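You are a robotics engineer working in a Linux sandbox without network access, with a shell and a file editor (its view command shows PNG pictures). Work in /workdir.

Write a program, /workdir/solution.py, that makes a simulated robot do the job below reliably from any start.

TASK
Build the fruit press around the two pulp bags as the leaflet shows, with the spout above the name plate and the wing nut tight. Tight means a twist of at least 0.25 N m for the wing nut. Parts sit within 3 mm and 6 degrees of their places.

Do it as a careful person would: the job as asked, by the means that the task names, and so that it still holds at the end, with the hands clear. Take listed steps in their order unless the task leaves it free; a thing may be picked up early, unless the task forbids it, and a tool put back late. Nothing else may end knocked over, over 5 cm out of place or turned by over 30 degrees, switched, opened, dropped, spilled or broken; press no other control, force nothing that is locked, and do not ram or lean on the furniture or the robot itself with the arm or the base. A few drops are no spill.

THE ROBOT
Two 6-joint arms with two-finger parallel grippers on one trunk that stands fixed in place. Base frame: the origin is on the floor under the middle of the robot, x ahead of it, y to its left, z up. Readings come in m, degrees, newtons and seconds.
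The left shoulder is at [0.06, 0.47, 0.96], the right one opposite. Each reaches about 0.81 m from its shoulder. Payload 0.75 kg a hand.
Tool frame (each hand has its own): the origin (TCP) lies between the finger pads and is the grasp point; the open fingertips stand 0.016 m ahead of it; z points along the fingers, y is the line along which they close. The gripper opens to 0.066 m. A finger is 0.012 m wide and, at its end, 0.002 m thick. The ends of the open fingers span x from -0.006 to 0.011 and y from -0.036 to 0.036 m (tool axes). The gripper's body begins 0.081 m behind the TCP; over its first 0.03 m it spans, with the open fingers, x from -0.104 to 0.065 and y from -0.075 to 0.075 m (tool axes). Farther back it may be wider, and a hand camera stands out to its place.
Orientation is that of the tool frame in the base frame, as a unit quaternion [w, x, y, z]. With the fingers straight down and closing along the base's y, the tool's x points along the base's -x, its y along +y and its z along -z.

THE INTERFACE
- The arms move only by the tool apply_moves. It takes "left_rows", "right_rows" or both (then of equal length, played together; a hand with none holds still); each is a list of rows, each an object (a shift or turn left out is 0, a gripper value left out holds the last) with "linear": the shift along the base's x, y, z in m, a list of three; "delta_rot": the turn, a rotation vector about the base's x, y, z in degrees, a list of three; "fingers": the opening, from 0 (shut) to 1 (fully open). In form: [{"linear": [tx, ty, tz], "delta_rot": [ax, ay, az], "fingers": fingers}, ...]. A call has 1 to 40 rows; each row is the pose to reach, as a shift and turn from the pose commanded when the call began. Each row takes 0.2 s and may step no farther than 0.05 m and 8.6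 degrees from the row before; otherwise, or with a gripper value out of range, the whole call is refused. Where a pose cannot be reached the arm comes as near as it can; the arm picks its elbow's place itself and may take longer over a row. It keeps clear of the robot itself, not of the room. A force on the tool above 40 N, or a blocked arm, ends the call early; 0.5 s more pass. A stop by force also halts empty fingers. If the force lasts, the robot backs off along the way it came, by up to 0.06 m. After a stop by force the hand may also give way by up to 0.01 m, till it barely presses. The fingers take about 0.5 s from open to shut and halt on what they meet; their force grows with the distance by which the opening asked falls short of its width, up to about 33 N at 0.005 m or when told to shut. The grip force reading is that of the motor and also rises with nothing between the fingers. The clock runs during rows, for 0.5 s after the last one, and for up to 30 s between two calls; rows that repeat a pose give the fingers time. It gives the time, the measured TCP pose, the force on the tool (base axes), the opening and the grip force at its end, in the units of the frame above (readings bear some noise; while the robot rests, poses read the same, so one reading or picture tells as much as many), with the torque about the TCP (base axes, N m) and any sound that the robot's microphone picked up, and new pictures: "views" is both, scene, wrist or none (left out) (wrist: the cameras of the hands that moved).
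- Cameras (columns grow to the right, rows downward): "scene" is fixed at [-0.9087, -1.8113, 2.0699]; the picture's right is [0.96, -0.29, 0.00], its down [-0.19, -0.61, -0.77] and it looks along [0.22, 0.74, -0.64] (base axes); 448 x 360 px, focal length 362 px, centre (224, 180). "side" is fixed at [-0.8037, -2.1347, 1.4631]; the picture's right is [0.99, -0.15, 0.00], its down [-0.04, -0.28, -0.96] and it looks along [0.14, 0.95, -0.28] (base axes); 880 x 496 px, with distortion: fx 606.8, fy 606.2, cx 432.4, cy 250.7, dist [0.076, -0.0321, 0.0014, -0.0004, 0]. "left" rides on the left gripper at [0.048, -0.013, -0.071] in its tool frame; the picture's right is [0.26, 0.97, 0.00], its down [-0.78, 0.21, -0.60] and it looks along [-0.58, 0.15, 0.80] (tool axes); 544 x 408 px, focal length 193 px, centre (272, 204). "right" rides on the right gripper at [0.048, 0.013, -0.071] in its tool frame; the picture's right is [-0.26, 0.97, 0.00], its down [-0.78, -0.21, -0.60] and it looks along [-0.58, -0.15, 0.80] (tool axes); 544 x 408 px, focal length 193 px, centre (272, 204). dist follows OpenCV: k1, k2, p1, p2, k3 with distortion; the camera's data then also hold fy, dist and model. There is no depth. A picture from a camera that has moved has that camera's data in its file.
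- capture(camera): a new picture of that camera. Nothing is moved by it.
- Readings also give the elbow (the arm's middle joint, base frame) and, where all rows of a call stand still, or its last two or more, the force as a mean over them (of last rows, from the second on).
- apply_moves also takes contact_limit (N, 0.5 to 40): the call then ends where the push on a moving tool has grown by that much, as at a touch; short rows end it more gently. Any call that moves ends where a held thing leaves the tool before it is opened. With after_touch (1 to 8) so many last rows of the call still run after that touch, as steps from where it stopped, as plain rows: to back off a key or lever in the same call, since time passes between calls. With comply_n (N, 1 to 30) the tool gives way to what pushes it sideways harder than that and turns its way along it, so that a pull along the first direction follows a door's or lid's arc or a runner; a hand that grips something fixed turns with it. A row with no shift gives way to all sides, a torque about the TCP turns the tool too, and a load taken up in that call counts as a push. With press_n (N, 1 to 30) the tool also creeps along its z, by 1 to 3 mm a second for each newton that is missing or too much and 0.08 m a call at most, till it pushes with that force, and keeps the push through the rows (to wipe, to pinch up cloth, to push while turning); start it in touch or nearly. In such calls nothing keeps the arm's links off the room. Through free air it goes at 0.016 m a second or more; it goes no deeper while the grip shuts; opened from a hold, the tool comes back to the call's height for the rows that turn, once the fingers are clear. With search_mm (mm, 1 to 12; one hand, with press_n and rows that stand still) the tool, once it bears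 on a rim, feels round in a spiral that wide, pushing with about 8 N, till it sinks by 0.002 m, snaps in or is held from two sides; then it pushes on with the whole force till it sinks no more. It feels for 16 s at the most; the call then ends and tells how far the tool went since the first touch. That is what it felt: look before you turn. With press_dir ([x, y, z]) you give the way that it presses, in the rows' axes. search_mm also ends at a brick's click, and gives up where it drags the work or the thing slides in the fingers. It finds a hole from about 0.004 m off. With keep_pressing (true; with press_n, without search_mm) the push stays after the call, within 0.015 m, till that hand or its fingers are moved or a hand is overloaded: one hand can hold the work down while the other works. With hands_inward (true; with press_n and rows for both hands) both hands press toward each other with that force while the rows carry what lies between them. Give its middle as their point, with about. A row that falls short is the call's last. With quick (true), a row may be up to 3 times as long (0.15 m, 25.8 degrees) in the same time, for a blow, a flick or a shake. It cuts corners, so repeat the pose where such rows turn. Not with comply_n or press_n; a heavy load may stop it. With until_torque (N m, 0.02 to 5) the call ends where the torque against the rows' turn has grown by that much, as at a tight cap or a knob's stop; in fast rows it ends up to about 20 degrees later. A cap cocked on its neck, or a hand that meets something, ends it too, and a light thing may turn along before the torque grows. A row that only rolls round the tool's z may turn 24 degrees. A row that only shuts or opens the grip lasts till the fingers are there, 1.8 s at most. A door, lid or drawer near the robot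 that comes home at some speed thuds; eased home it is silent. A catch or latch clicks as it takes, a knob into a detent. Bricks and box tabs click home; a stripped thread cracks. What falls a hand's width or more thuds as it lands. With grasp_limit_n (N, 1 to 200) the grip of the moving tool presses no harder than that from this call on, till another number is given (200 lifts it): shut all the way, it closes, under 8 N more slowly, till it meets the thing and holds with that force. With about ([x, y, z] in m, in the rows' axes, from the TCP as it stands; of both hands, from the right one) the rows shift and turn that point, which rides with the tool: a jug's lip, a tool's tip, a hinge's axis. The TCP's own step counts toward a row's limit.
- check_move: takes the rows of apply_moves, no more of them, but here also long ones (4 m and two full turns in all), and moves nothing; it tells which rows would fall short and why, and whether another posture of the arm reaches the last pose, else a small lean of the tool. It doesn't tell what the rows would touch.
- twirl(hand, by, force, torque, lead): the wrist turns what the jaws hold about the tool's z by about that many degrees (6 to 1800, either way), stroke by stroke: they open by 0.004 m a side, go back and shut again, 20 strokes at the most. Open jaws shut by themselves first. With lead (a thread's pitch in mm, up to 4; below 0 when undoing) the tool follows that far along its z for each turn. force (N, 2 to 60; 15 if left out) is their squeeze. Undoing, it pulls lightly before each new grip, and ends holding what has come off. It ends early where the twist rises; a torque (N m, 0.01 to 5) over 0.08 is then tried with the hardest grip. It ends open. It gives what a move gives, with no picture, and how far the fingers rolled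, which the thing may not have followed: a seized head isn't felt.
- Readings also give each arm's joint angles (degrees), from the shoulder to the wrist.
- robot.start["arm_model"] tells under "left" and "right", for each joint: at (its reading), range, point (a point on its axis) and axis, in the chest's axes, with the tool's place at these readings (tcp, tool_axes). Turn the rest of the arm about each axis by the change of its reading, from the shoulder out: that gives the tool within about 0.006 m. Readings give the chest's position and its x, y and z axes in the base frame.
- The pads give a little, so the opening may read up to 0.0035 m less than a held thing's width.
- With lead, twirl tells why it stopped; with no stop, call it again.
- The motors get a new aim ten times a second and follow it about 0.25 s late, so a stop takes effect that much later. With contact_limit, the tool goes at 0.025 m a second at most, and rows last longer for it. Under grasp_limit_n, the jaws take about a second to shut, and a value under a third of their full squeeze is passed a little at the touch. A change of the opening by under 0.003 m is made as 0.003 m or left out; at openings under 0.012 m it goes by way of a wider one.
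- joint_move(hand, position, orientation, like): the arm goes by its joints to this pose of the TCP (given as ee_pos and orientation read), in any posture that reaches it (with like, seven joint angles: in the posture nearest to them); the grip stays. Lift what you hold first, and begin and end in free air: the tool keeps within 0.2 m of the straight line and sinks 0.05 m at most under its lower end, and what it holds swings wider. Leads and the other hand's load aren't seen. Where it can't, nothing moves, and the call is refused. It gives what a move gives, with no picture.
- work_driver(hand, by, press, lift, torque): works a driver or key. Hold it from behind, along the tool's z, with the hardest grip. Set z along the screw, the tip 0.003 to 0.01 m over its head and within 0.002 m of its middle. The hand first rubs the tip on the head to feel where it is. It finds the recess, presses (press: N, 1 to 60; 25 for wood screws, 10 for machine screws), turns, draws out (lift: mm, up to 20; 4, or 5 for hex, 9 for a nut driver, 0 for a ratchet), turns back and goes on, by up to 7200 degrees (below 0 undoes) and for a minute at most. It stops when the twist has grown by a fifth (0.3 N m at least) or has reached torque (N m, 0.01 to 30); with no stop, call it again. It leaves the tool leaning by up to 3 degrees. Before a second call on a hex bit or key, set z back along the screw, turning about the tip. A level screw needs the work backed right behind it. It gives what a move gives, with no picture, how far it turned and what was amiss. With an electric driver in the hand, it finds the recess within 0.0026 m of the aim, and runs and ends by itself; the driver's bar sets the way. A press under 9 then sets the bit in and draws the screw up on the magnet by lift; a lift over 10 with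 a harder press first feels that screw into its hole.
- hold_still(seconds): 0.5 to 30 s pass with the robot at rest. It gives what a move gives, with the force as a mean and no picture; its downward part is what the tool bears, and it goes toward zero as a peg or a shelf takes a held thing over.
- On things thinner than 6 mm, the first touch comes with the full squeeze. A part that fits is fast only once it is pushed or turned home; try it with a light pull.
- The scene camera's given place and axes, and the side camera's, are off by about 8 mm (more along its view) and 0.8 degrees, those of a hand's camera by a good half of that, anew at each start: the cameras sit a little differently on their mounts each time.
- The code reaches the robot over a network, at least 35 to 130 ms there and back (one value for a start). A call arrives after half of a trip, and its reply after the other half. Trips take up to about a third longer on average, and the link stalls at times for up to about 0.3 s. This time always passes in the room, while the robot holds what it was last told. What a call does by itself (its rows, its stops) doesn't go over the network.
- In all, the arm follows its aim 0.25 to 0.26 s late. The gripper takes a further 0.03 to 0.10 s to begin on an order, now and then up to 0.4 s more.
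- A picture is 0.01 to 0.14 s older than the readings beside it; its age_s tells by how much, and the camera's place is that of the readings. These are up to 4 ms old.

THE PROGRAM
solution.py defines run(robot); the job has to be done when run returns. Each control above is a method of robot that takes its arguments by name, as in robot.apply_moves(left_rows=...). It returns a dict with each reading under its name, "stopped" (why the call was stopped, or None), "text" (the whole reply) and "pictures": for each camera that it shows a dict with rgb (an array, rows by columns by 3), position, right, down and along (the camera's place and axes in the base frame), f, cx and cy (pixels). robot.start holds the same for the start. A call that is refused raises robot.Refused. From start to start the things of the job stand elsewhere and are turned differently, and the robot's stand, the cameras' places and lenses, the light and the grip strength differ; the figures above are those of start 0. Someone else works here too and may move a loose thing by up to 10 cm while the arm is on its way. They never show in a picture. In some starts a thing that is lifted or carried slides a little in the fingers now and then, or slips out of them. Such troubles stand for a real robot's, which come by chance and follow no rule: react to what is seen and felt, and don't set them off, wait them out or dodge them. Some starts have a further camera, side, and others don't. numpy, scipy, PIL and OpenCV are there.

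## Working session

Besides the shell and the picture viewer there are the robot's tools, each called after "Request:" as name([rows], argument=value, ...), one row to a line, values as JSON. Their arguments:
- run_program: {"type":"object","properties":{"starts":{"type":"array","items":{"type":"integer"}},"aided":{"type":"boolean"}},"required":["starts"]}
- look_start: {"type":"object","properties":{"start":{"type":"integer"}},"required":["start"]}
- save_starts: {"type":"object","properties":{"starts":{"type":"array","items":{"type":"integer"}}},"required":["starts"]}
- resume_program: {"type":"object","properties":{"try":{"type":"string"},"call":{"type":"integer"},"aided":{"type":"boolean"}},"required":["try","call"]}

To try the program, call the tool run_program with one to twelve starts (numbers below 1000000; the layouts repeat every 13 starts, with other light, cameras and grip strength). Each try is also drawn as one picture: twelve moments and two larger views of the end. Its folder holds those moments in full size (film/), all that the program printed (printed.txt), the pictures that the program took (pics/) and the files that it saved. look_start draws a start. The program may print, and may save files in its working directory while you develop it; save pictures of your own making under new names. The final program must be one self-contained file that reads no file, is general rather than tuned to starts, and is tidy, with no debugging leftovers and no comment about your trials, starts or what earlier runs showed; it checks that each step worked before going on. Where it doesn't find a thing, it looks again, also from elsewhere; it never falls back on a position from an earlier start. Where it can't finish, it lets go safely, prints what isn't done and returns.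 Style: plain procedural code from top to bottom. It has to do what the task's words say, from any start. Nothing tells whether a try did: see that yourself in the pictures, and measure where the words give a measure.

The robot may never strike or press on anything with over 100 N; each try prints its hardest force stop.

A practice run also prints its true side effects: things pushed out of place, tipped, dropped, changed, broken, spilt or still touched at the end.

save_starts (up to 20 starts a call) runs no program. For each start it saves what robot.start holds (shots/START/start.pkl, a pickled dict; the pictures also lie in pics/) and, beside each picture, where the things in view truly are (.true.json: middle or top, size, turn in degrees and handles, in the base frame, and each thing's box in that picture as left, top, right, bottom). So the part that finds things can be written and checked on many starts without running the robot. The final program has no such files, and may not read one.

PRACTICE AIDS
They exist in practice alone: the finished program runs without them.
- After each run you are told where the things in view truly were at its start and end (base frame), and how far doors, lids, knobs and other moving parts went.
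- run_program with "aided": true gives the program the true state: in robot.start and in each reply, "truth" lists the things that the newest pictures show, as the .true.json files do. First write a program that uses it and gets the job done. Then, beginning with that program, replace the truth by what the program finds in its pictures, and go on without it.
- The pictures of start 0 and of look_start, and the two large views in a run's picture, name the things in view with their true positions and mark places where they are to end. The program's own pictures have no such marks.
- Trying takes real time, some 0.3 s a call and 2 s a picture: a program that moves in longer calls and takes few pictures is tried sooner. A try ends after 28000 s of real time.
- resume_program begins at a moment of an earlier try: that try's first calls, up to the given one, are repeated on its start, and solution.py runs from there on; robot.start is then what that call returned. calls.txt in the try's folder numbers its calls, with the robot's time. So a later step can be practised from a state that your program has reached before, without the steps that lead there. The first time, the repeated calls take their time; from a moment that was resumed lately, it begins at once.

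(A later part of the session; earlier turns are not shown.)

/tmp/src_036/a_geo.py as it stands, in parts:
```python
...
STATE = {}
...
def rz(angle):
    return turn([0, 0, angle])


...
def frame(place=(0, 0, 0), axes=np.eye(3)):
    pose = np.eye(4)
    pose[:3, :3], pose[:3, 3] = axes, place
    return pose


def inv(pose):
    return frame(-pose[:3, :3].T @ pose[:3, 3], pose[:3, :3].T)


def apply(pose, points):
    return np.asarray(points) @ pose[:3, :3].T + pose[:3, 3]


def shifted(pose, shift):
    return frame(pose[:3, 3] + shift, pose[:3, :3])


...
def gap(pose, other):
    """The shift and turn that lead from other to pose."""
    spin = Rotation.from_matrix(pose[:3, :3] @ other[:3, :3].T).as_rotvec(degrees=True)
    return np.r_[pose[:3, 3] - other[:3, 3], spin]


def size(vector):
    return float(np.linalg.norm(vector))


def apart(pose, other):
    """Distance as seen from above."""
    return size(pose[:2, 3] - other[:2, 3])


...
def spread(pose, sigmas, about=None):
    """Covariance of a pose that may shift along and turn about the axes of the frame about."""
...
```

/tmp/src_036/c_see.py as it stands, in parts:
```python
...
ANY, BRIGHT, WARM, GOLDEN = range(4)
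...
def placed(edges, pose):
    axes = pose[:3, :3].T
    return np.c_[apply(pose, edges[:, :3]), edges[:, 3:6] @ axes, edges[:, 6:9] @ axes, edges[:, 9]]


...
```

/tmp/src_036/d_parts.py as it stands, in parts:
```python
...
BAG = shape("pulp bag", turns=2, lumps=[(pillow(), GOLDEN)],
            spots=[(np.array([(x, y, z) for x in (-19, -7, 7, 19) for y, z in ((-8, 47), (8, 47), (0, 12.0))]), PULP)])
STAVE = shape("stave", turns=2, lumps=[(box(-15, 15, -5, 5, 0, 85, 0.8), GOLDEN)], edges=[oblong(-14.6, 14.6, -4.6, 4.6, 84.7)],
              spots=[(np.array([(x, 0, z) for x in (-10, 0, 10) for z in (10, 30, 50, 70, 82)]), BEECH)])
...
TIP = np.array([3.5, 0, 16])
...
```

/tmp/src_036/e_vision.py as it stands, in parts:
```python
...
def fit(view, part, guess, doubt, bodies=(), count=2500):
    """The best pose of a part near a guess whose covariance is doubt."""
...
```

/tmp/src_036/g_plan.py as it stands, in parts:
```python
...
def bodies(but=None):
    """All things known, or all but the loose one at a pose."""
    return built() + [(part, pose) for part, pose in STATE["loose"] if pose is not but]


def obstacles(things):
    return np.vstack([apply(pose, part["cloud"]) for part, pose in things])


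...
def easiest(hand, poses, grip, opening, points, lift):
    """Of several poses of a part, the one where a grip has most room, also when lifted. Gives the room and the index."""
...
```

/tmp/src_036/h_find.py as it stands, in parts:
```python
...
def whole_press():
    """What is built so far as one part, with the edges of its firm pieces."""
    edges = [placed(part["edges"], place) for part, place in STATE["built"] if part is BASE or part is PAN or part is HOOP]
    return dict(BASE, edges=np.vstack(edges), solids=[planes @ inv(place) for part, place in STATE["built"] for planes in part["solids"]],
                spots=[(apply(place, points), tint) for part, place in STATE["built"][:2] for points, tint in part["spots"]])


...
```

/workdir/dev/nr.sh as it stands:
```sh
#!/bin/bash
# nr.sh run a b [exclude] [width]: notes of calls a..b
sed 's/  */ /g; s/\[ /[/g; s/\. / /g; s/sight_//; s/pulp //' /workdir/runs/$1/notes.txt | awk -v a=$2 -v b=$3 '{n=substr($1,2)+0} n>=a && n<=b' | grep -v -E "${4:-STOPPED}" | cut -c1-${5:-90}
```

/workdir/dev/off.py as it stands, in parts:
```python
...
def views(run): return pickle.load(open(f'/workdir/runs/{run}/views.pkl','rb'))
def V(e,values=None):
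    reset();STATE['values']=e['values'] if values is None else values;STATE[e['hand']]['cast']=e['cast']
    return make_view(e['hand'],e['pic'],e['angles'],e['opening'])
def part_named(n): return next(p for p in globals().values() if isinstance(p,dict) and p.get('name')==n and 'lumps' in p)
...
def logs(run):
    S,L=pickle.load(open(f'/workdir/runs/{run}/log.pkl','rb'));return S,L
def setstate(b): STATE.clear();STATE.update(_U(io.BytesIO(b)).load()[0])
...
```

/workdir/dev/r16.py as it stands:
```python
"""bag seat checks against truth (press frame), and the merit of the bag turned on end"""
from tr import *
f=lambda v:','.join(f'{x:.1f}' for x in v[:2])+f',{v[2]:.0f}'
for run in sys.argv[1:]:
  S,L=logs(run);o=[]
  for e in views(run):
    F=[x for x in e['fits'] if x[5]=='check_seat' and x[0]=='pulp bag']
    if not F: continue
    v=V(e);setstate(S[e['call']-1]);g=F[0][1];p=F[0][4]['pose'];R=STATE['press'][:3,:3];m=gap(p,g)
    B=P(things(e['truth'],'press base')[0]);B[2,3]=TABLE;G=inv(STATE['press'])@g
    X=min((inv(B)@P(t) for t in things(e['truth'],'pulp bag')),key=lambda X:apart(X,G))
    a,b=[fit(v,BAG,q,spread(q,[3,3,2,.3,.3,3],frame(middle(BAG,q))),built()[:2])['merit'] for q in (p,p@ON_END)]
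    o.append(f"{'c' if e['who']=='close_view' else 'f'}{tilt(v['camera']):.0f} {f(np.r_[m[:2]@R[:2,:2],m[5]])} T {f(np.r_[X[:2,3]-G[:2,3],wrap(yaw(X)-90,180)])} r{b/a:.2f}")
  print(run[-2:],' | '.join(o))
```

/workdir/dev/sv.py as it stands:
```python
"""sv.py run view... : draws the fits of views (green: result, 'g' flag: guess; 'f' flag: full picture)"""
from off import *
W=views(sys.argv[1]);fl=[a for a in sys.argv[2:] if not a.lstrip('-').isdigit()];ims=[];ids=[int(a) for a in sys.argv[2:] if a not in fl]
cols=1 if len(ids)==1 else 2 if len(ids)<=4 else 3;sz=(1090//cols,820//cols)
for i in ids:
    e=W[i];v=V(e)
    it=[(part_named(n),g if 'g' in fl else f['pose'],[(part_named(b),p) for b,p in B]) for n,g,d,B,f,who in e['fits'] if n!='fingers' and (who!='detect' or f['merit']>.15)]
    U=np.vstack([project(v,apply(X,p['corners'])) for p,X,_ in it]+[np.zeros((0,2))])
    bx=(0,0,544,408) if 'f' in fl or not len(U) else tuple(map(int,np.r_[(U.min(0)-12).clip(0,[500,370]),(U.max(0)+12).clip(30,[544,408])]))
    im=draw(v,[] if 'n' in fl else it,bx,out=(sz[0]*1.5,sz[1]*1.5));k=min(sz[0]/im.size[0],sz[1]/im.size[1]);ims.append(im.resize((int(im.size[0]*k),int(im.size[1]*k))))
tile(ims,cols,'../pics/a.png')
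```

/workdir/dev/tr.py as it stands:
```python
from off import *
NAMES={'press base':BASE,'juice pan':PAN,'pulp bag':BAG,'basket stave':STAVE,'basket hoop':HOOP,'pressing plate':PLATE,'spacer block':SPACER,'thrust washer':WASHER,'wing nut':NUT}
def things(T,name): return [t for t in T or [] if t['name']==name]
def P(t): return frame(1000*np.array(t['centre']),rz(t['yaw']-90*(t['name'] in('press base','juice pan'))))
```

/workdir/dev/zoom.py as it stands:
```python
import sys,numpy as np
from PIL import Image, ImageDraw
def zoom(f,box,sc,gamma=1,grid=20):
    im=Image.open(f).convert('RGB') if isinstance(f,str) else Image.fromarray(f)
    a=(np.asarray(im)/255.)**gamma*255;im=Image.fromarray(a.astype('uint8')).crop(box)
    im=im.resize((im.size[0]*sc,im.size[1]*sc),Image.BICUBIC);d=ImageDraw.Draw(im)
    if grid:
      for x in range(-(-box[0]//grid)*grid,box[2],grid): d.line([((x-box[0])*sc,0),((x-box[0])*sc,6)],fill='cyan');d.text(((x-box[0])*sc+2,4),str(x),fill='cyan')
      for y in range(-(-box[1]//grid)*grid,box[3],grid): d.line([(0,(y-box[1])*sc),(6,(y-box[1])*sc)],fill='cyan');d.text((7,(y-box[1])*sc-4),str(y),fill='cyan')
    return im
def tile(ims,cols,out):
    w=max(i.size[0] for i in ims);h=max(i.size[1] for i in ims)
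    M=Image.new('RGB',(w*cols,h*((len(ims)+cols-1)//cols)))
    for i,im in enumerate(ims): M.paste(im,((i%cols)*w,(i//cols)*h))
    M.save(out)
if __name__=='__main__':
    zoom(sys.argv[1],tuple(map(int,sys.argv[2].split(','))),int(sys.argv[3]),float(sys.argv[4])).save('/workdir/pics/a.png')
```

```bash
cd /workdir/dev; python r16.py 036_start4{2,3,4,5,6,8} 036_start5{0,1,2,4} 032_start2{2,5,8} 2>&1 | sed 's/ r[0-9.]*//g' | cut -c1-260; cat dry.py | head -50
```

```text
42 f161 0.2,1.4,-1 T -0.0,1.1,0 | f161 -0.9,1.0,-1 T -1.6,2.7,0 | c166 -2.0,2.6,-1 T -1.6,2.7,0 | f169 -0.3,0.8,-0 T -1.5,1.7,1
43 f161 -2.0,0.8,-1 T -1.3,0.3,-1 | f168 -0.7,0.6,-1 T -0.9,0.2,-1
44 f168 0.9,0.1,-1 T 2.1,-0.6,-2 | f168 -0.8,1.1,-1 T -1.1,0.8,0
45 f168 -0.9,0.9,-1 T -1.5,1.2,-1 | f168 0.8,-1.1,-1 T 0.3,-0.5,-1
46 f162 -0.8,1.4,-0 T -1.3,0.7,-1 | c166 -0.8,1.6,1 T -1.3,0.7,-1 | f169 0.6,-1.2,-0 T -0.7,-1.1,0
48 f104 -1.1,-0.8,-1 T -2.2,0.0,-2 | c166 -1.1,0.3,-1 T -2.2,0.0,-2 | f119 0.9,0.8,-1 T -0.2,1.4,-0
50 f162 -0.8,-0.5,-1 T -1.7,-0.8,-1 | f168 0.1,-0.0,-1 T -1.3,0.3,-1
51 f105 -0.8,0.8,1 T -1.5,1.2,-0 | c166 -0.4,2.6,0 T -1.5,1.2,-0 | f121 2.8,-0.0,0 T 2.4,22.8,79 | c166 0.8,3.2,-6 T 2.4,22.8,79
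52 f119 0.4,-0.3,0 T -0.1,-0.1,0 | f119 1.3,-1.0,-1 T 1.3,-0.7,-1
54 f162 0.7,-0.2,-1 T 0.4,-0.7,-1 | f161 0.6,0.9,-0 T -0.4,0.7,0 | c166 0.1,-0.0,-0 T -0.4,0.7,0
22 f106 1.0,-0.1,-2 T 0.9,0.5,-6 | f89 -0.3,-1.0,0 T -0.5,-2.5,-3
25 f164 1.9,0.2,-1 T 1.9,-0.3,-1 | f119 0.7,-0.9,0 T 0.3,-0.1,2
28 f154 1.6,2.3,-1 T 2.5,3.2,0 | f97 -4.0,-0.7,-1 T -0.9,-0.9,-27 | c114 -2.3,-0.2,-0 T -0.9,-0.9,-27 | f163 3.4,0.4,-5 T 5.0,0.2,-11 | c114 3.5,0.4,-1 T 5.0,0.2,-11 | f104 -0.0,1.2,-2 T -0.9,4.2,-6
"""dry.py layouts...: plans the whole job without the simulator"""
from off import *
import off,json,traceback
N={'press base':BASE,'juice pan':PAN,'pulp bag':BAG,'basket stave':STAVE,'basket hoop':HOOP,'pressing plate':PLATE,'spacer block':SPACER,'thrust washer':WASHER,'wing nut':NUT}
def layout(s):
    seen={}
    for f in glob.glob(f'/workdir/shots/{s}/pics/*.true.json'):
        d=json.load(open(f));d=d if isinstance(d,list) else next(v for v in d.values() if isinstance(v,list))
        for t in d:
            if t['name'] in N: seen[(t['name'],tuple(t['centre']))]=t
    out=[]
    for t in seen.values():
        p=N[t['name']];X=frame([*(1000*np.array(t['centre'][:2])),1000*t['foot_top_z'][0]],rz(t['yaw']-90*(p is BASE or p is PAN)))
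        out.append((p,X@frame([-11.5,0,0]) if p is PAN else X))
    st=[X for p,X in out if p is STAVE];out.append((RACK,frame([*np.mean([X[:2,3] for X in st],0),TABLE],st[0][:3,:3])))
    for p,xy in ((WASHER,(400,-400)),(NUT,(440,-470))):
        if not any(q is p for q,_ in out): out.append((p,frame([*xy,TABLE],rz(20))))
    return out
M={}
def fsend(hand,path,opening=None,gain=0,**o):
    arm=STATE[hand];f=sys._getframe(1);who=[]
    while f: who.append(f.f_code.co_name);f=f.f_back
    Q=np.array(path);M['rows']=M.get('rows',0)+len(path)+2.5
    M['lim']=min(M.get('lim',99),(Q-[-175,-104,2,-175,-105,-175]).min(),([175,70,178,175,126,175]-Q).min())
    M['sing']=min(M.get('sing',99),Q[:,4].min())
    P=[links(hand,q)[0] for q in path]
    M['step']=max([M.get('step',0)]+[size(gap(a,b)[3:]) for a,b in zip(P,P[1:])])
    if opening is not None: arm["opening"]=max(opening,M.get("w",12)-1.5)
    if 'travel' in who or 'park' in who or 'view_from_above' in who:
        pts=obstacles(bodies());M['clear']=min([M.get('clear',99)]+[clearance(p,arm['opening'],pts) for p in P[::2]])
    if M.get('clear',99)<M.get('c0',4): M['c0']=M['clear'];print('(',who[1:4],M['clear'].round(1),min(bodies(),key=lambda b:min(clearance(p,arm['opening'],obstacles([b])) for p in P))[0]['name'],np.argmin([clearance(p,arm['opening'],pts) for p in P]),len(P),end=') ')
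    if who[1]=='haul': path[-1]=path[-1].copy();path[-1][0]=arm['angles'][0]+(path[-1][0]-arm['angles'][0])/4
    arm['aim']=arm['angles']=path[-1];STATE['reply']={'stopped':None,'time':0};return True
_c=off.close_on
def fclose(hand,part,w): M["w"]=w;_c(hand,part,w)
off.close_on=fclose;off.send=fsend;off.look=lambda h:{"hand":h,"tool":tool_pose(h),"camera":tool_pose(h)@mount(h)}
off.sight_press=lambda *a:None
off.fit=off.refine=lambda v,p,g,*a,**k:{'pose':g.copy(),'merit':.8,'sharpness':.8}
def fnote(*a):
    if a[0]=='room':
        if 'room' in M: print('regrip',len(STATE['built']),round(M['room'],1),end=' ')
        M['room']=a[1]
    if a[0]=='GRIP': print(f'{a[1]}x{a[2]-1}',end=' ')
    if a[0]=='MISHAP':
        fr=[f for f,_ in traceback.walk_tb(sys.exc_info()[2])];l=fr[-1].f_locals
        print('!!',a[1],[f.f_code.co_name for f in fr[-4:-1]],*([motor_angles(l['hand'],g).astype(int) for g in l['goals']] if 'goals' in l and 'start' in l else []),end=' ')
off.note=fnote;off.back_off=lambda r:None;off.TRIES=1
_at=off.attainable
def at(h,p,H):
    r=_at(h,p,H)
```

```bash
cd /workdir/dev; cat > t1.py <<'E'
from off import *
S,L=logs('036_start51')
import re
notes=open('/workdir/runs/036_start51/notes.txt').read().split('\n')
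c=[int(l[1:].split()[0]) for l in notes if 'does not sit' in l]
print(c)
setstate(S[c[0]])
for first in (True,False):
  if not first: STATE['built'].append((BAG,frame([-22.5,0,48],rz(90))))
  STATE['loose']=[t for t in STATE['loose'] if t[0] is not BAG]
  for dx,dy,a in ((0,0,0),(0,3,0),(0,-3,0),(3,0,0),(-1.5,0,0),(1,0,8),(1,0,-8)):
    s=-1 if first else 1
    pose=STATE['press']@frame([s*(22.5+dx),dy,48],rz(90+a))
    pts=obstacles(bodies());sides=[pose@o for o in BAG['alike']]
    print(first,dx,dy,a,[[round(easiest('left',sides,g,op,pts,40)[0]) for g in BAG['grips']] for op in (47,36,33)])
E
python t1.py; ./nr.sh 036_start51 240 420 "STOPPED|press base|load pulp|load bag|miss|loose|down" 90 | head -50
```

```text
[210, 262]
True 0 0 0 [[5, 6, -1, 6, 6, 7, 8], [5, 6, -1, 6, 6, 7, 8], [6, 7, -1, 6, 7, 7, 8]]
True 0 3 0 [[0, 4, -5, 2, 2, 4, 8], [4, 4, -5, 4, 4, 4, 8], [4, 5, -5, 4, 5, 5, 8]]
True 0 -3 0 [[8, 7, 1, 8, 8, 7, 8], [8, 7, 1, 8, 8, 7, 8], [8, 7, 1, 8, 8, 7, 8]]
True 3 0 0 [[5, 6, -5, 6, 6, 7, 8], [6, 7, -5, 7, 7, 7, 8], [8, 7, -5, 8, 8, 7, 8]]
True -1.5 0 0 [[5, 6, 0, 6, 6, 7, 8], [5, 6, 0, 6, 6, 7, 8], [5, 6, 0, 6, 6, 7, 8]]
True 1 0 8 [[-1, 3, -3, 0, 1, 4, 8], [4, 4, 2, 4, 4, 4, 8], [4, 5, 2, 4, 5, 5, 8]]
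True 1 0 -8 [[8, 7, -17, 8, 8, 7, 8], [8, 7, -17, 8, 8, 7, 8], [8, 7, -17, 8, 8, 7, 8]]
False 0 0 0 [[1, 3, -3, -1, 2, 4, 5], [5, 6, 6, 6, 6, 6, 8], [6, 7, 6, 6, 7, 7, 8]]
False 0 3 0 [[-3, -2, -3, -3, -3, -2, 4], [4, 4, 2, 4, 4, 4, 8], [4, 5, 3, 4, 5, 5, 8]]
False 0 -3 0 [[4, 5, -3, 4, 4, 5, 6], [7, 7, 8, 8, 7, 7, 8], [7, 7, 8, 8, 7, 7, 8]]
False 3 0 0 [[5, 6, 5, 6, 6, 6, 7], [7, 7, 7, 7, 7, 7, 8], [7, 7, 7, 8, 7, 7, 8]]
False -1.5 0 0 [[-3, -3, -3, -3, -3, -3, 4], [5, 6, 6, 6, 6, 6, 8], [5, 6, 6, 6, 6, 6, 8]]
False 1 0 8 [[7, 7, 6, 7, 7, 7, 8], [7, 7, 8, 8, 7, 7, 8], [7, 7, 8, 8, 7, 7, 8]]
False 1 0 -8 [[-3, -3, -3, -3, -3, -4, -3], [4, 4, 2, 4, 4, 4, 7], [5, 5, 2, 5, 5, 6, 8]]
[250 v47] MISHAP stopped in row 9 (left hand): the held thing left the tool; the commanded
[258 v49] check_seat bag 0.11 0.20 [-2.7 0.7 -0 -0 -0 0 ]
[258 v49] check_seat bag 0.27 0.35 [-5.4 -10.1 7.2 7.7 -10 -4.2]
[258 v49] SITS bag 0.97 [-5.4 -10.1 7.2 7.7 -10 -4.2]
[262 v50] check_seat bag 0.16 0.28 [-1.5 -2.9 0 0 -0 -5.9]
[262 v50] check_seat bag 0.38 0.50 [-1.6 -14 -1.5 25 -13.1 -8.9]
[262 v50] SITS bag 1.34 [-1.6 -14 -1.5 25 -13.1 -8.9]
[262 v50] MISHAP the bag does not sit at its place
[268 v51] MISHAP there is no room to grip the bag
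[304 v64] room -3.68
```

```bash
cd /workdir/dev; head -20 r15.py; python r15.py $(cd ../runs; ls -d 036* 032*) 2>&1 | cut -c1-170
```

```text
from tr import *
for run in sys.argv[1:]:
  S,L=logs(run);o=[]
  for n in sorted(L):
    r=L[n]
    if 'look' not in r['who'] or r['hand']!='left' or n>330: continue
    setstate(S[n]);ld=STATE['left']['load']
    if ld and ld[0] is PAN: G=inv(ld[1]);o.append((apply(G,TIP),180-tilt(G),r['left_finger_force']))
  if o: print(run[-2:],f"y{abs(o[0][0][1]):.0f} z{o[0][0][2]:.1f} lean {o[0][1]:.0f}>{o[-1][1]:.0f} F{o[0][2]:.0f}",end='; ')
20 y27 z20.1 lean 38>39 F33; 21 y27 z21.2 lean 38>41 F32; 22 y27 z19.8 lean 38>38 F23; 23 y27 z21.2 lean 38>38 F28; 25 y27 z20.2 lean 38>41 F24; 28 y27 z20.8 lean 38>43 F
```

```bash
cd /workdir/dev; for s in 44 52; do n=$(grep "press is not where" ../runs/036_start$s/notes.txt | head -1 | sed 's/^\[\([0-9]*\).*/\1/'); ./nr.sh 036_start$s $((n-6)) $((n+25)) "STOPPED" 90; echo; done; for s in 43 45 48 50 54; do awk '/STEP 14/{f=1} /STEP 15/{f=0} f&&/sight_press/{printf "%s ", $6} END{print ""}' ../runs/036_start$s/notes.txt; done
```

```text
[622 v124] load hoop 0.67 0.70 [0 0.3 0.1 0.1 0.1 -0.1]
[622 v124] load hoop 0.68 0.70 [0 0.3 0.1 0.1 0.1 -0 ]
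[622 v124] press base 0.27 0.38 [-3.9 -0.7 -0.2 0 0.1 0.9]
[622 v124] MISHAP the press is not where it was
[624 v124] room 2.62
[631 v125] load hoop 0.69 0.72 [-0 -0 -0 -0 -0 0.]
[631 v125] load hoop 0.69 0.72 [-0 -0 -0 -0 -0 0.]
[631 v125] press base 0.24 0.34 [-3.3 0.6 -0.5 -0 0.1 1 ]
[631 v125] MISHAP the press is not where it was
[638 v126] load hoop 0.45 0.58 [-0 0 0 -0.1 0 -0 ]
[638 v126] load hoop 0.45 0.58 [-0 0 0 -0.1 0 0 ]
[646 v127] find_press base 0.36 0.43 [-2 1.5 -1.2 0 0.2 -0.6]

[771 v140] load hoop 0.67 0.71 [-0.6 1.3 1.6 -0.3 0.9 -0.4]
[771 v140] load hoop 0.65 0.68 [-0.6 1.4 1.7 -0.2 0.9 -0 ]
[771 v140] press base 0.27 0.38 [1.7 -1.2 0.1 0 0.2 0.2]
[771 v140] MISHAP the press is not where it was
[773 v140] room 2.22
[780 v141] load hoop 0.63 0.69 [-0 0.1 0 -0 0 -0 ]
[780 v141] load hoop 0.63 0.69 [-0 0.1 0 -0 -0 -0 ]
[780 v141] press base 0.35 0.49 [1.7 -0.7 0.1 0 0.1 0.2]
[780 v141] miss [1.6 0.3 -1.8 0.2 0.2 0.2]
[785 v142] load hoop 0.67 0.70 [0 -0 -0 -0 -0 0.]
[785 v142] load hoop 0.67 0.70 [0 -0 -0 -0 -0 0.]
[785 v142] press base 0.32 0.45 [0 0.3 -0.1 0 0 -0.3]
[785 v142] miss [-0.7 -0.7 2.4 -0.3 0.1 -0.5]
[788 v143] load hoop 0.67 0.70 [-0 0 0 0 0 -0.]
[788 v143] load hoop 0.67 0.70 [-0 0 0 0 0 0.]
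[788 v143] press base 0.31 0.44 [0.1 -0.1 0.1 -0 -0 0.1]
[788 v143] miss [-0.5 -0.4 -0.5 -0.2 0 -0.1]
[790 v143] down 6 [1.4 0.4 0.5 -0.1 -0.2 0 ]
[793 v144] check_seat hoop 0.61 0.74 [1.4 0.3 0.8 0.2 -0.4 -0 ]
[793 v144] check_seat hoop 0.61 0.75 [1.4 0.4 0.8 0.2 -0.5 -0 ]
[793 v144] SITS hoop 1.52 [1.4 0.3 0.8 0.2 -0.4 -0 ]
[793 v144] STEP 15 pressing plate 2158.70

0.64 0.66 
0.68 
0.61 0.58 
0.63 
0.47 0.59 0.57 0.52 
```

```bash
cd /workdir/dev; python r15.py $(cd ../runs; ls -d 036* 032*) 2>&1 | sed 's/ y27//g; s/lean //g'; python sv.py 036_start44 124 127 && cp ../pics/a.png ../pics/b.png && python sv.py 036_start52 140 143 && python -c "
from PIL import Image
a,b=Image.open('../pics/a.png'),Image.open('../pics/b.png');c=Image.new('RGB',(max(a.width,b.width),a.height+b.height));c.paste(b,(0,0));c.paste(a,(0,b.height));c.save('../pics/a.png')"
```

```text
20 z20.1 38>39 F33; 21 z21.2 38>41 F32; 22 z19.8 38>38 F23; 23 z21.2 38>38 F28; 25 z20.2 38>41 F24; 28 z20.8 38>43 F33; 30 z20.1 38>38 F32; 42 z20.2 38>39 F24; 43 y28 z20.9 38>40 F28; 44 y26 z20.6 38>38 F33; 45 z20.0 38>38 F32; 46 y28 z19.3 38>38 F33; 47 z20.1 38>39 F34; 48 z21.1 38>38 F26; 49 y26 z24.9 58>74 F20; 50 z20.6 45>45 F33; 51 z19.7 38>38 F33; 52 z20.2 38>39 F33; 54 z20.2 38>39 F22; 
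```

View /workdir/pics/a.png

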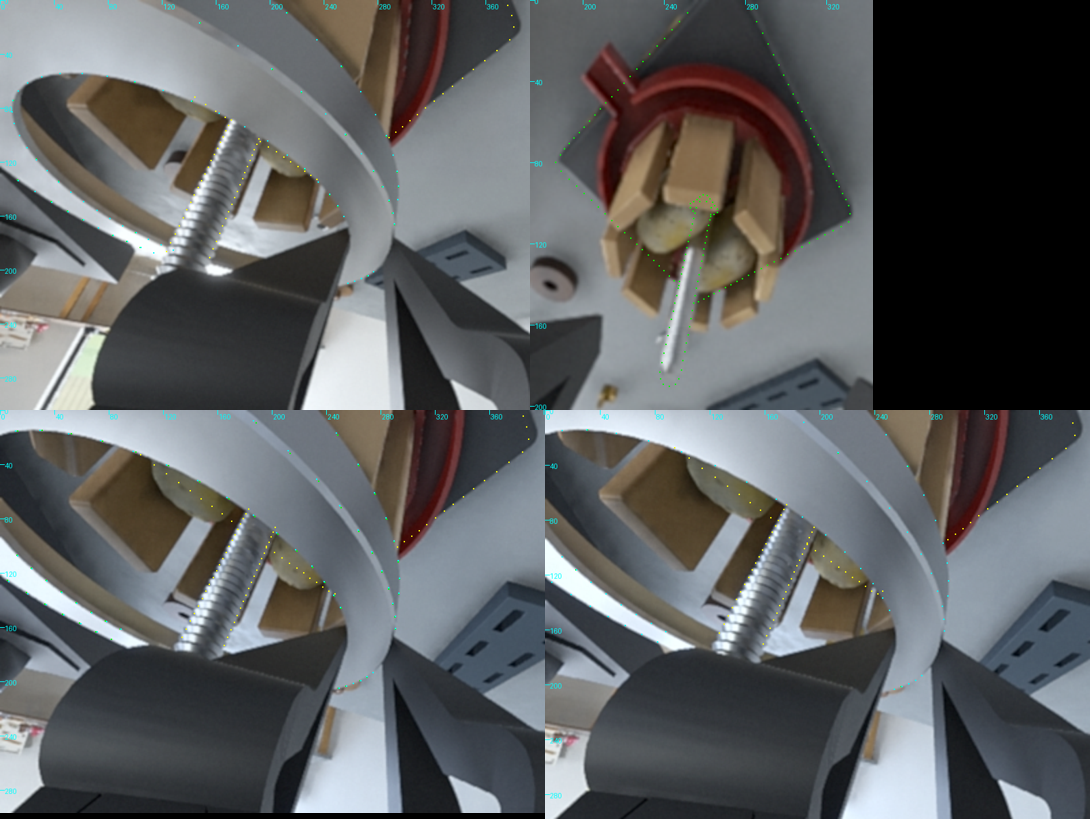

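```bash
cd /workdir/dev; cat tr.py; sed -n 1,200p ../src/c_see.py | grep -n "def shape" -A22; cat > t2.py <<'E'
from tr import *
import off
def wp(mode):
    p=whole_press()
    st=[pl for q,pl in STATE['built'] if q is STAVE]
    if mode==1: p['edges']=np.vstack([p['edges']]+[placed(STAVE['edges'],pl) for pl in st])
    if mode==2: p['lumps']=list(p['lumps'])+[(apply(pl,STAVE['corners']),ANY) for pl in st]
    return dict(p,spots=())
for run in sys.argv[1:]:
  S,L=logs(run);o=[]
  for e in views(run):
    F=[x for x in e['fits'] if x[5] in('sight_press','find_press')]
    if not F: continue
    setstate(S[e['call']-1])
    if STATE['step']!=14: continue
    v=V(e);setstate(S[e['call']-1]);n,g,d,B,f,who=F[0];B=[(part_named(b),p) for b,p in B]
    T=P(things(e['truth'],'press base')[0]) if things(e['truth'],'press base') else g
    r=[]
    for m in range(3):
        a=fit(v,wp(m),g,d,B);b=max(fit(v,wp(m),shifted(g,s),d,B)['sharpness'] for s in ([20,10,0],[-10,25,0]))
        r.append(f"{a['sharpness']:.2f}/{b:.2f} {a['pose'][0,3]-T[0,3]:.1f},{a['pose'][1,3]-T[1,3]:.1f}")
    print(run[-2:],who[:4],' | '.join(r))
E
python t2.py 036_start4{3,4,5,8} > /tmp/a & python t2.py 036_start5{0,2,4} 036_start42 > /tmp/b; wait; cat /tmp/a /tmp/b
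```

```text
from off import *
NAMES={'press base':BASE,'juice pan':PAN,'pulp bag':BAG,'basket stave':STAVE,'basket hoop':HOOP,'pressing plate':PLATE,'spacer block':SPACER,'thrust washer':WASHER,'wing nut':NUT}
def things(T,name): return [t for t in T or [] if t['name']==name]
def P(t): return frame(1000*np.array(t['centre']),rz(t['yaw']-90*(t['name'] in('press base','juice pan'))))
110:def shape(name, edges=(), lumps=(), solids=(), spots=(), turns=0):
111-    """A part: its fixed edges, convex lumps whose outlines show, further solids that hide things,
112-    spots with their tints, and how many turns about z look nearly alike (0 if it is round)."""
113-    pieces = [corners for corners, _ in lumps] + list(solids)
114-    return {"name": name, "edges": np.vstack([np.zeros((0, 10)), *edges]), "lumps": lumps, "spots": spots, "turns": turns,
115-            "solids": [faces(corners) for corners in pieces], "corners": np.vstack(pieces), "cloud": cloud(pieces)}
116-
117-
43 sigh 0.64/0.28 5.1,-2.5 | 0.62/0.29 5.3,-2.7 | 0.63/0.31 5.0,-2.5
43 sigh 0.66/0.27 4.7,-2.4 | 0.66/0.28 4.7,-2.5 | 0.62/0.34 4.7,-2.3
44 sigh 0.38/0.23 -7.8,-7.4 | 0.43/0.29 -6.9,-4.0 | 0.51/0.27 -7.1,-3.2
44 sigh 0.34/0.27 -7.3,-6.2 | 0.47/0.31 -7.3,-3.4 | 0.56/0.28 -6.7,-2.7
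44 find 0.43/0.51 -6.0,-5.2 | 0.56/0.49 -7.1,-2.9 | 0.52/0.52 -6.9,-2.8
44 find 0.55/0.55 -2.9,-6.6 | 0.55/0.55 -2.9,-6.6 | 0.57/0.55 -2.9,-6.6
44 sigh 0.48/0.18 -5.3,-5.1 | 0.45/0.28 -5.8,-3.5 | 0.44/0.28 -7.0,-3.3
44 sigh 0.58/0.18 -7.4,-3.3 | 0.47/0.18 -7.3,-3.2 | 0.47/0.24 -7.2,-3.1
44 sigh 0.58/0.21 -7.5,-2.7 | 0.54/0.19 -7.2,-2.6 | 0.54/0.25 -7.6,-2.4
44 sigh 0.59/0.23 -7.5,-2.5 | 0.54/0.18 -7.1,-2.6 | 0.55/0.25 -7.5,-2.5
45 sigh 0.68/0.26 7.6,-0.7 | 0.69/0.28 7.2,-0.7 | 0.66/0.32 6.9,-0.5
48 sigh 0.61/0.28 2.7,-1.0 | 0.57/0.27 2.6,-0.5 | 0.63/0.28 3.0,-0.7
48 sigh 0.58/0.23 2.7,-0.7 | 0.53/0.20 2.9,-0.6 | 0.61/0.28 3.1,-0.5
50 sigh 0.63/0.28 -7.1,-2.3 | 0.60/0.25 -7.2,-2.3 | 0.62/0.28 -7.3,-2.1
52 sigh 0.38/0.24 -0.5,-0.0 | 0.58/0.29 0.3,3.7 | 0.60/0.27 0.1,4.1
52 sigh 0.49/0.31 -0.5,0.5 | 0.43/0.29 -0.9,0.7 | 0.58/0.29 -0.1,3.8
52 sigh 0.45/0.26 -0.4,0.8 | 0.42/0.27 -0.6,0.8 | 0.56/0.32 0.4,4.0
52 sigh 0.44/0.30 -0.3,0.7 | 0.41/0.29 -0.6,1.0 | 0.44/0.32 -0.4,0.8
54 sigh 0.47/0.22 6.6,-0.2 | 0.55/0.22 5.7,2.6 | 0.58/0.27 5.5,2.6
54 sigh 0.59/0.21 5.5,2.3 | 0.54/0.22 5.9,2.4 | 0.60/0.28 6.2,2.3
54 sigh 0.57/0.26 5.3,2.8 | 0.54/0.21 5.3,2.8 | 0.58/0.26 6.1,2.7
54 sigh 0.52/0.24 4.7,3.0 | 0.52/0.22 5.5,2.8 | 0.55/0.23 5.9,2.7
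42 sigh 0.68/0.31 -1.9,2.0 | 0.58/0.31 -2.3,2.1 | 0.61/0.32 -1.8,1.4
42 sigh 0.61/0.26 -2.2,1.9 | 0.64/0.27 -2.8,2.4 | 0.56/0.26 -2.5,1.8
42 sigh 0.65/0.27 -2.2,2.2 | 0.60/0.22 -2.6,2.3 | 0.59/0.27 -2.8,2.6
42 sigh 0.62/0.26 -2.4,2.1 | 0.64/0.28 -2.8,2.4 | 0.58/0.31 -2.8,2.4
```

```bash
cd /workdir/dev; cat > t2.py <<'E'
from tr import *
def wp(mode):
    p=whole_press()
    st=[pl for q,pl in STATE['built'] if q is STAVE]
    if mode: p['lumps']=list(p['lumps'])+[(apply(pl,STAVE['corners']),ANY) for pl in st]
    return dict(p,spots=())
for run in sys.argv[1:]:
  S,L=logs(run);o={}
  for e in views(run):
    F=[x for x in e['fits'] if x[5] in('sight_press','find_press')]
    if not F: continue
    setstate(S[e['call']-1]);k=STATE['step']
    if k<13 or len(o.get(k,[]))>=(4 if k==14 else 2): continue
    v=V(e);setstate(S[e['call']-1]);n,g,d,B,f,who=F[0];B=[(part_named(b),p) for b,p in B]
    if k==14: d=spread(g,[3,3,.7,.2,.2,2.1])
    a=fit(v,wp(1),g,d,B)
    o.setdefault(k,[]).append(f"{100*f['sharpness']:.0f}>{100*a['sharpness']:.0f}({apart(a['pose'],f['pose']):.1f})")
  print(run[-2:],' '.join(f"{k}:"+','.join(v) for k,v in o.items()))
E
python t2.py 036_start4{3,4,5,8} > /tmp/a & python t2.py 036_start5{0,2,4} 036_start42 > /tmp/b; wait; cat /tmp/a /tmp/b
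```

```text
43 13:62>66(0.1) 14:64>63(0.2),66>62(0.1) 15:70>70(0.0),69>69(0.0) 16:63>61(0.2) 17:63>63(0.1) 18:64>65(0.1),64>64(0.1) 19:68>67(0.0) 20:63>62(0.2),59>59(0.0)
44 13:61>65(0.2) 14:38>53(4.8),34>56(3.7),43>52(3.0),55>55(1.0) 15:63>63(0.1),65>64(0.1) 16:64>62(0.0) 17:65>64(0.0) 18:64>63(0.0) 19:71>70(0.0) 20:77>77(0.1),69>68(0.1)
45 13:56>56(0.2) 14:68>66(0.5) 15:61>61(0.0) 16:55>55(0.1),54>54(0.1) 17:58>58(0.0) 18:58>57(0.0) 19:66>65(0.0),65>65(0.0) 20:57>55(0.2),56>54(0.1)
48 13:57>62(0.1) 14:61>66(0.4),58>62(0.4) 15:46>45(0.1),54>53(0.1) 16:53>54(0.1),56>57(0.1) 17:58>58(0.0) 18:63>61(0.1),50>50(0.1) 19:66>63(0.0),69>65(0.0) 20:54>55(0.1),53>54(0.4)
50 13:62>65(0.1) 14:63>62(0.4) 15:64>63(0.2) 16:58>58(0.1) 17:61>61(0.1) 18:60>60(0.1) 19:71>71(0.0) 20:76>74(0.0),67>64(0.0)
52 13:53>57(0.0) 14:38>59(4.2),49>58(3.5),45>56(3.5),44>44(0.1) 15:52>53(0.3),51>53(0.0) 16:46>48(0.0) 17:47>48(0.0) 18:45>48(0.2) 19:50>51(0.3),52>51(0.9) 20:51>50(0.1),44>49(0.2)
54 13:52>55(0.0) 14:47>58(2.8),59>60(0.6),57>58(0.9),52>55(1.2) 15:45>46(0.0) 16:46>48(0.3) 17:47>47(0.1) 18:55>56(0.2),53>54(0.1) 19:51>56(0.1) 20:55>54(0.0),51>54(0.1)
42 13:54>60(0.0) 14:68>58(0.2),61>57(0.8),65>56(0.7),62>58(0.4) 15:63>63(0.0),60>60(0.0) 16:64>64(0.1) 17:62>62(0.1) 18:64>64(0.1) 19:63>63(0.0) 20:68>66(0.0),62>61(0.0)
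```

```bash
cd /workdir/dev; cat > t2.py <<'E'
from tr import *
for run in sys.argv[1:]:
  S,L=logs(run);o=[];D=[];sh=[]
  for e in views(run):
    F=[x for x in e['fits'] if x[5] in('sight_press',)]
    if not F: continue
    v=V(e);setstate(S[e['call']-1]);k=STATE['step'];n,g,d,B,f,who=F[0];B=[(part_named(b),p) for b,p in B]
    if k==14: continue
    a=fit(v,dict(whole_press(),spots=()),g,spread(g,[3,3,.7,.2,.2,2]),B)
    D.append(apart(a['pose'],f['pose']));sh.append(a['sharpness'])
    if D[-1]>0.6: o.append(f"{k}:{100*f['sharpness']:.0f}>{100*a['sharpness']:.0f}({D[-1]:.1f})")
  print(run[-2:],len(D),f'{np.median(D):.2f} min {min(sh):.2f}',*o)
E
python t2.py 036_start4{3,4,8} > /tmp/a & python t2.py 036_start5{0,2,4} > /tmp/b; wait; cat /tmp/a /tmp/b
```

```text
43 69 0.01 min 0.59
44 56 0.01 min 0.61
48 83 0.01 min 0.50 15:46>50(0.8)
50 63 0.01 min 0.58
52 64 0.01 min 0.45
54 73 0.01 min 0.46 15:45>46(0.8)
```

```bash
cd /workdir/dev; cat > t3.py <<'E'
from tr import *
R={}
for run in sys.argv[1:]:
  S,L=logs(run);last=None
  for n in sorted(L):
    r=L[n]
    if 'look' not in r['who']: continue
    setstate(S[n]);ld=STATE[r['hand']]['load']
    if not ld: last=None;continue
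    G=inv(ld[1]);g=min(ld[0]['grips']+[m for m,_ in ld[0].get('makeshifts',())],key=lambda g:size(gap(G,g))) if last is None else last
    last=g;T=frame(TIP);d=gap(G@T,g@T)
    R.setdefault(ld[0]['name'],[]).append((size(d),run[-2:],n,d,STATE['step']))
for k,v in R.items():
    seen=set();o=[]
    for s,r,n,d,st in sorted(v,key=lambda x:-x[0]):
        if s>4.5 and (r,st) not in seen: seen.add((r,st));o.append(f"{r}/{n}:"+','.join(f'{x:.0f}' for x in d[:3])+f'<{size(d[3:]):.0f}')
    print(k,len(v),np.percentile([x[0] for x in v],[50,90]).round(1),*o[:14])
E
python t3.py $(cd ../runs; ls -d 036* 032*)
```

```text
pan 124 [ 1.1 28.8] 49/312:0,0,9<29 28/209:-0,0,1<5
pulp bag 160 [ 4.1 16.4] 28/254:3,3,24<15 51/248:11,1,19<4 28/291:-1,2,0<10 25/222:-1,-1,-1<9 54/307:-2,1,-7<2 54/270:-1,0,-7<1 22/283:-0,0,1<7 21/207:-1,-0,-1<6 45/285:-1,1,-5<2 46/294:-1,1,-5<1 21/243:0,-0,-1<5 23/216:0,-1,-2<5 22/254:2,0,0<5 42/428:-2,0,4<0
stave 678 [2.1 4.3] 22/499:0,1,-1<10 23/492:-1,-2,-1<10 28/517:-1,-1,-3<9 23/371:-0,-1,-1<9 42/850:-1,6,-2<6 22/361:0,-3,8<1 25/397:-0,-1,-2<9 21/401:0,1,3<8 21/556:0,-4,-4<2 48/742:-0,2,-4<3 21/380:0,-4,-3<1 48/706:-0,1,-3<4 52/639:-1,-2,-4<1 23/565:0,-0,5<2
hoop 47 [3.  5.7] 23/596:1,-1,3<5 54/799:-0,-6,-0<1 20/630:0,-5,1<2 45/677:-0,-5,0<2 28/695:0,-5,1<2
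pressing plate 41 [1.4 6.7] 48/851:4,-0,6<1
spacer 97 [1.4 2.4] 49/74:-2,-0,-4<1
washer 29 [1.7 2.5]
wing nut 28 [1.6 2.3]
```

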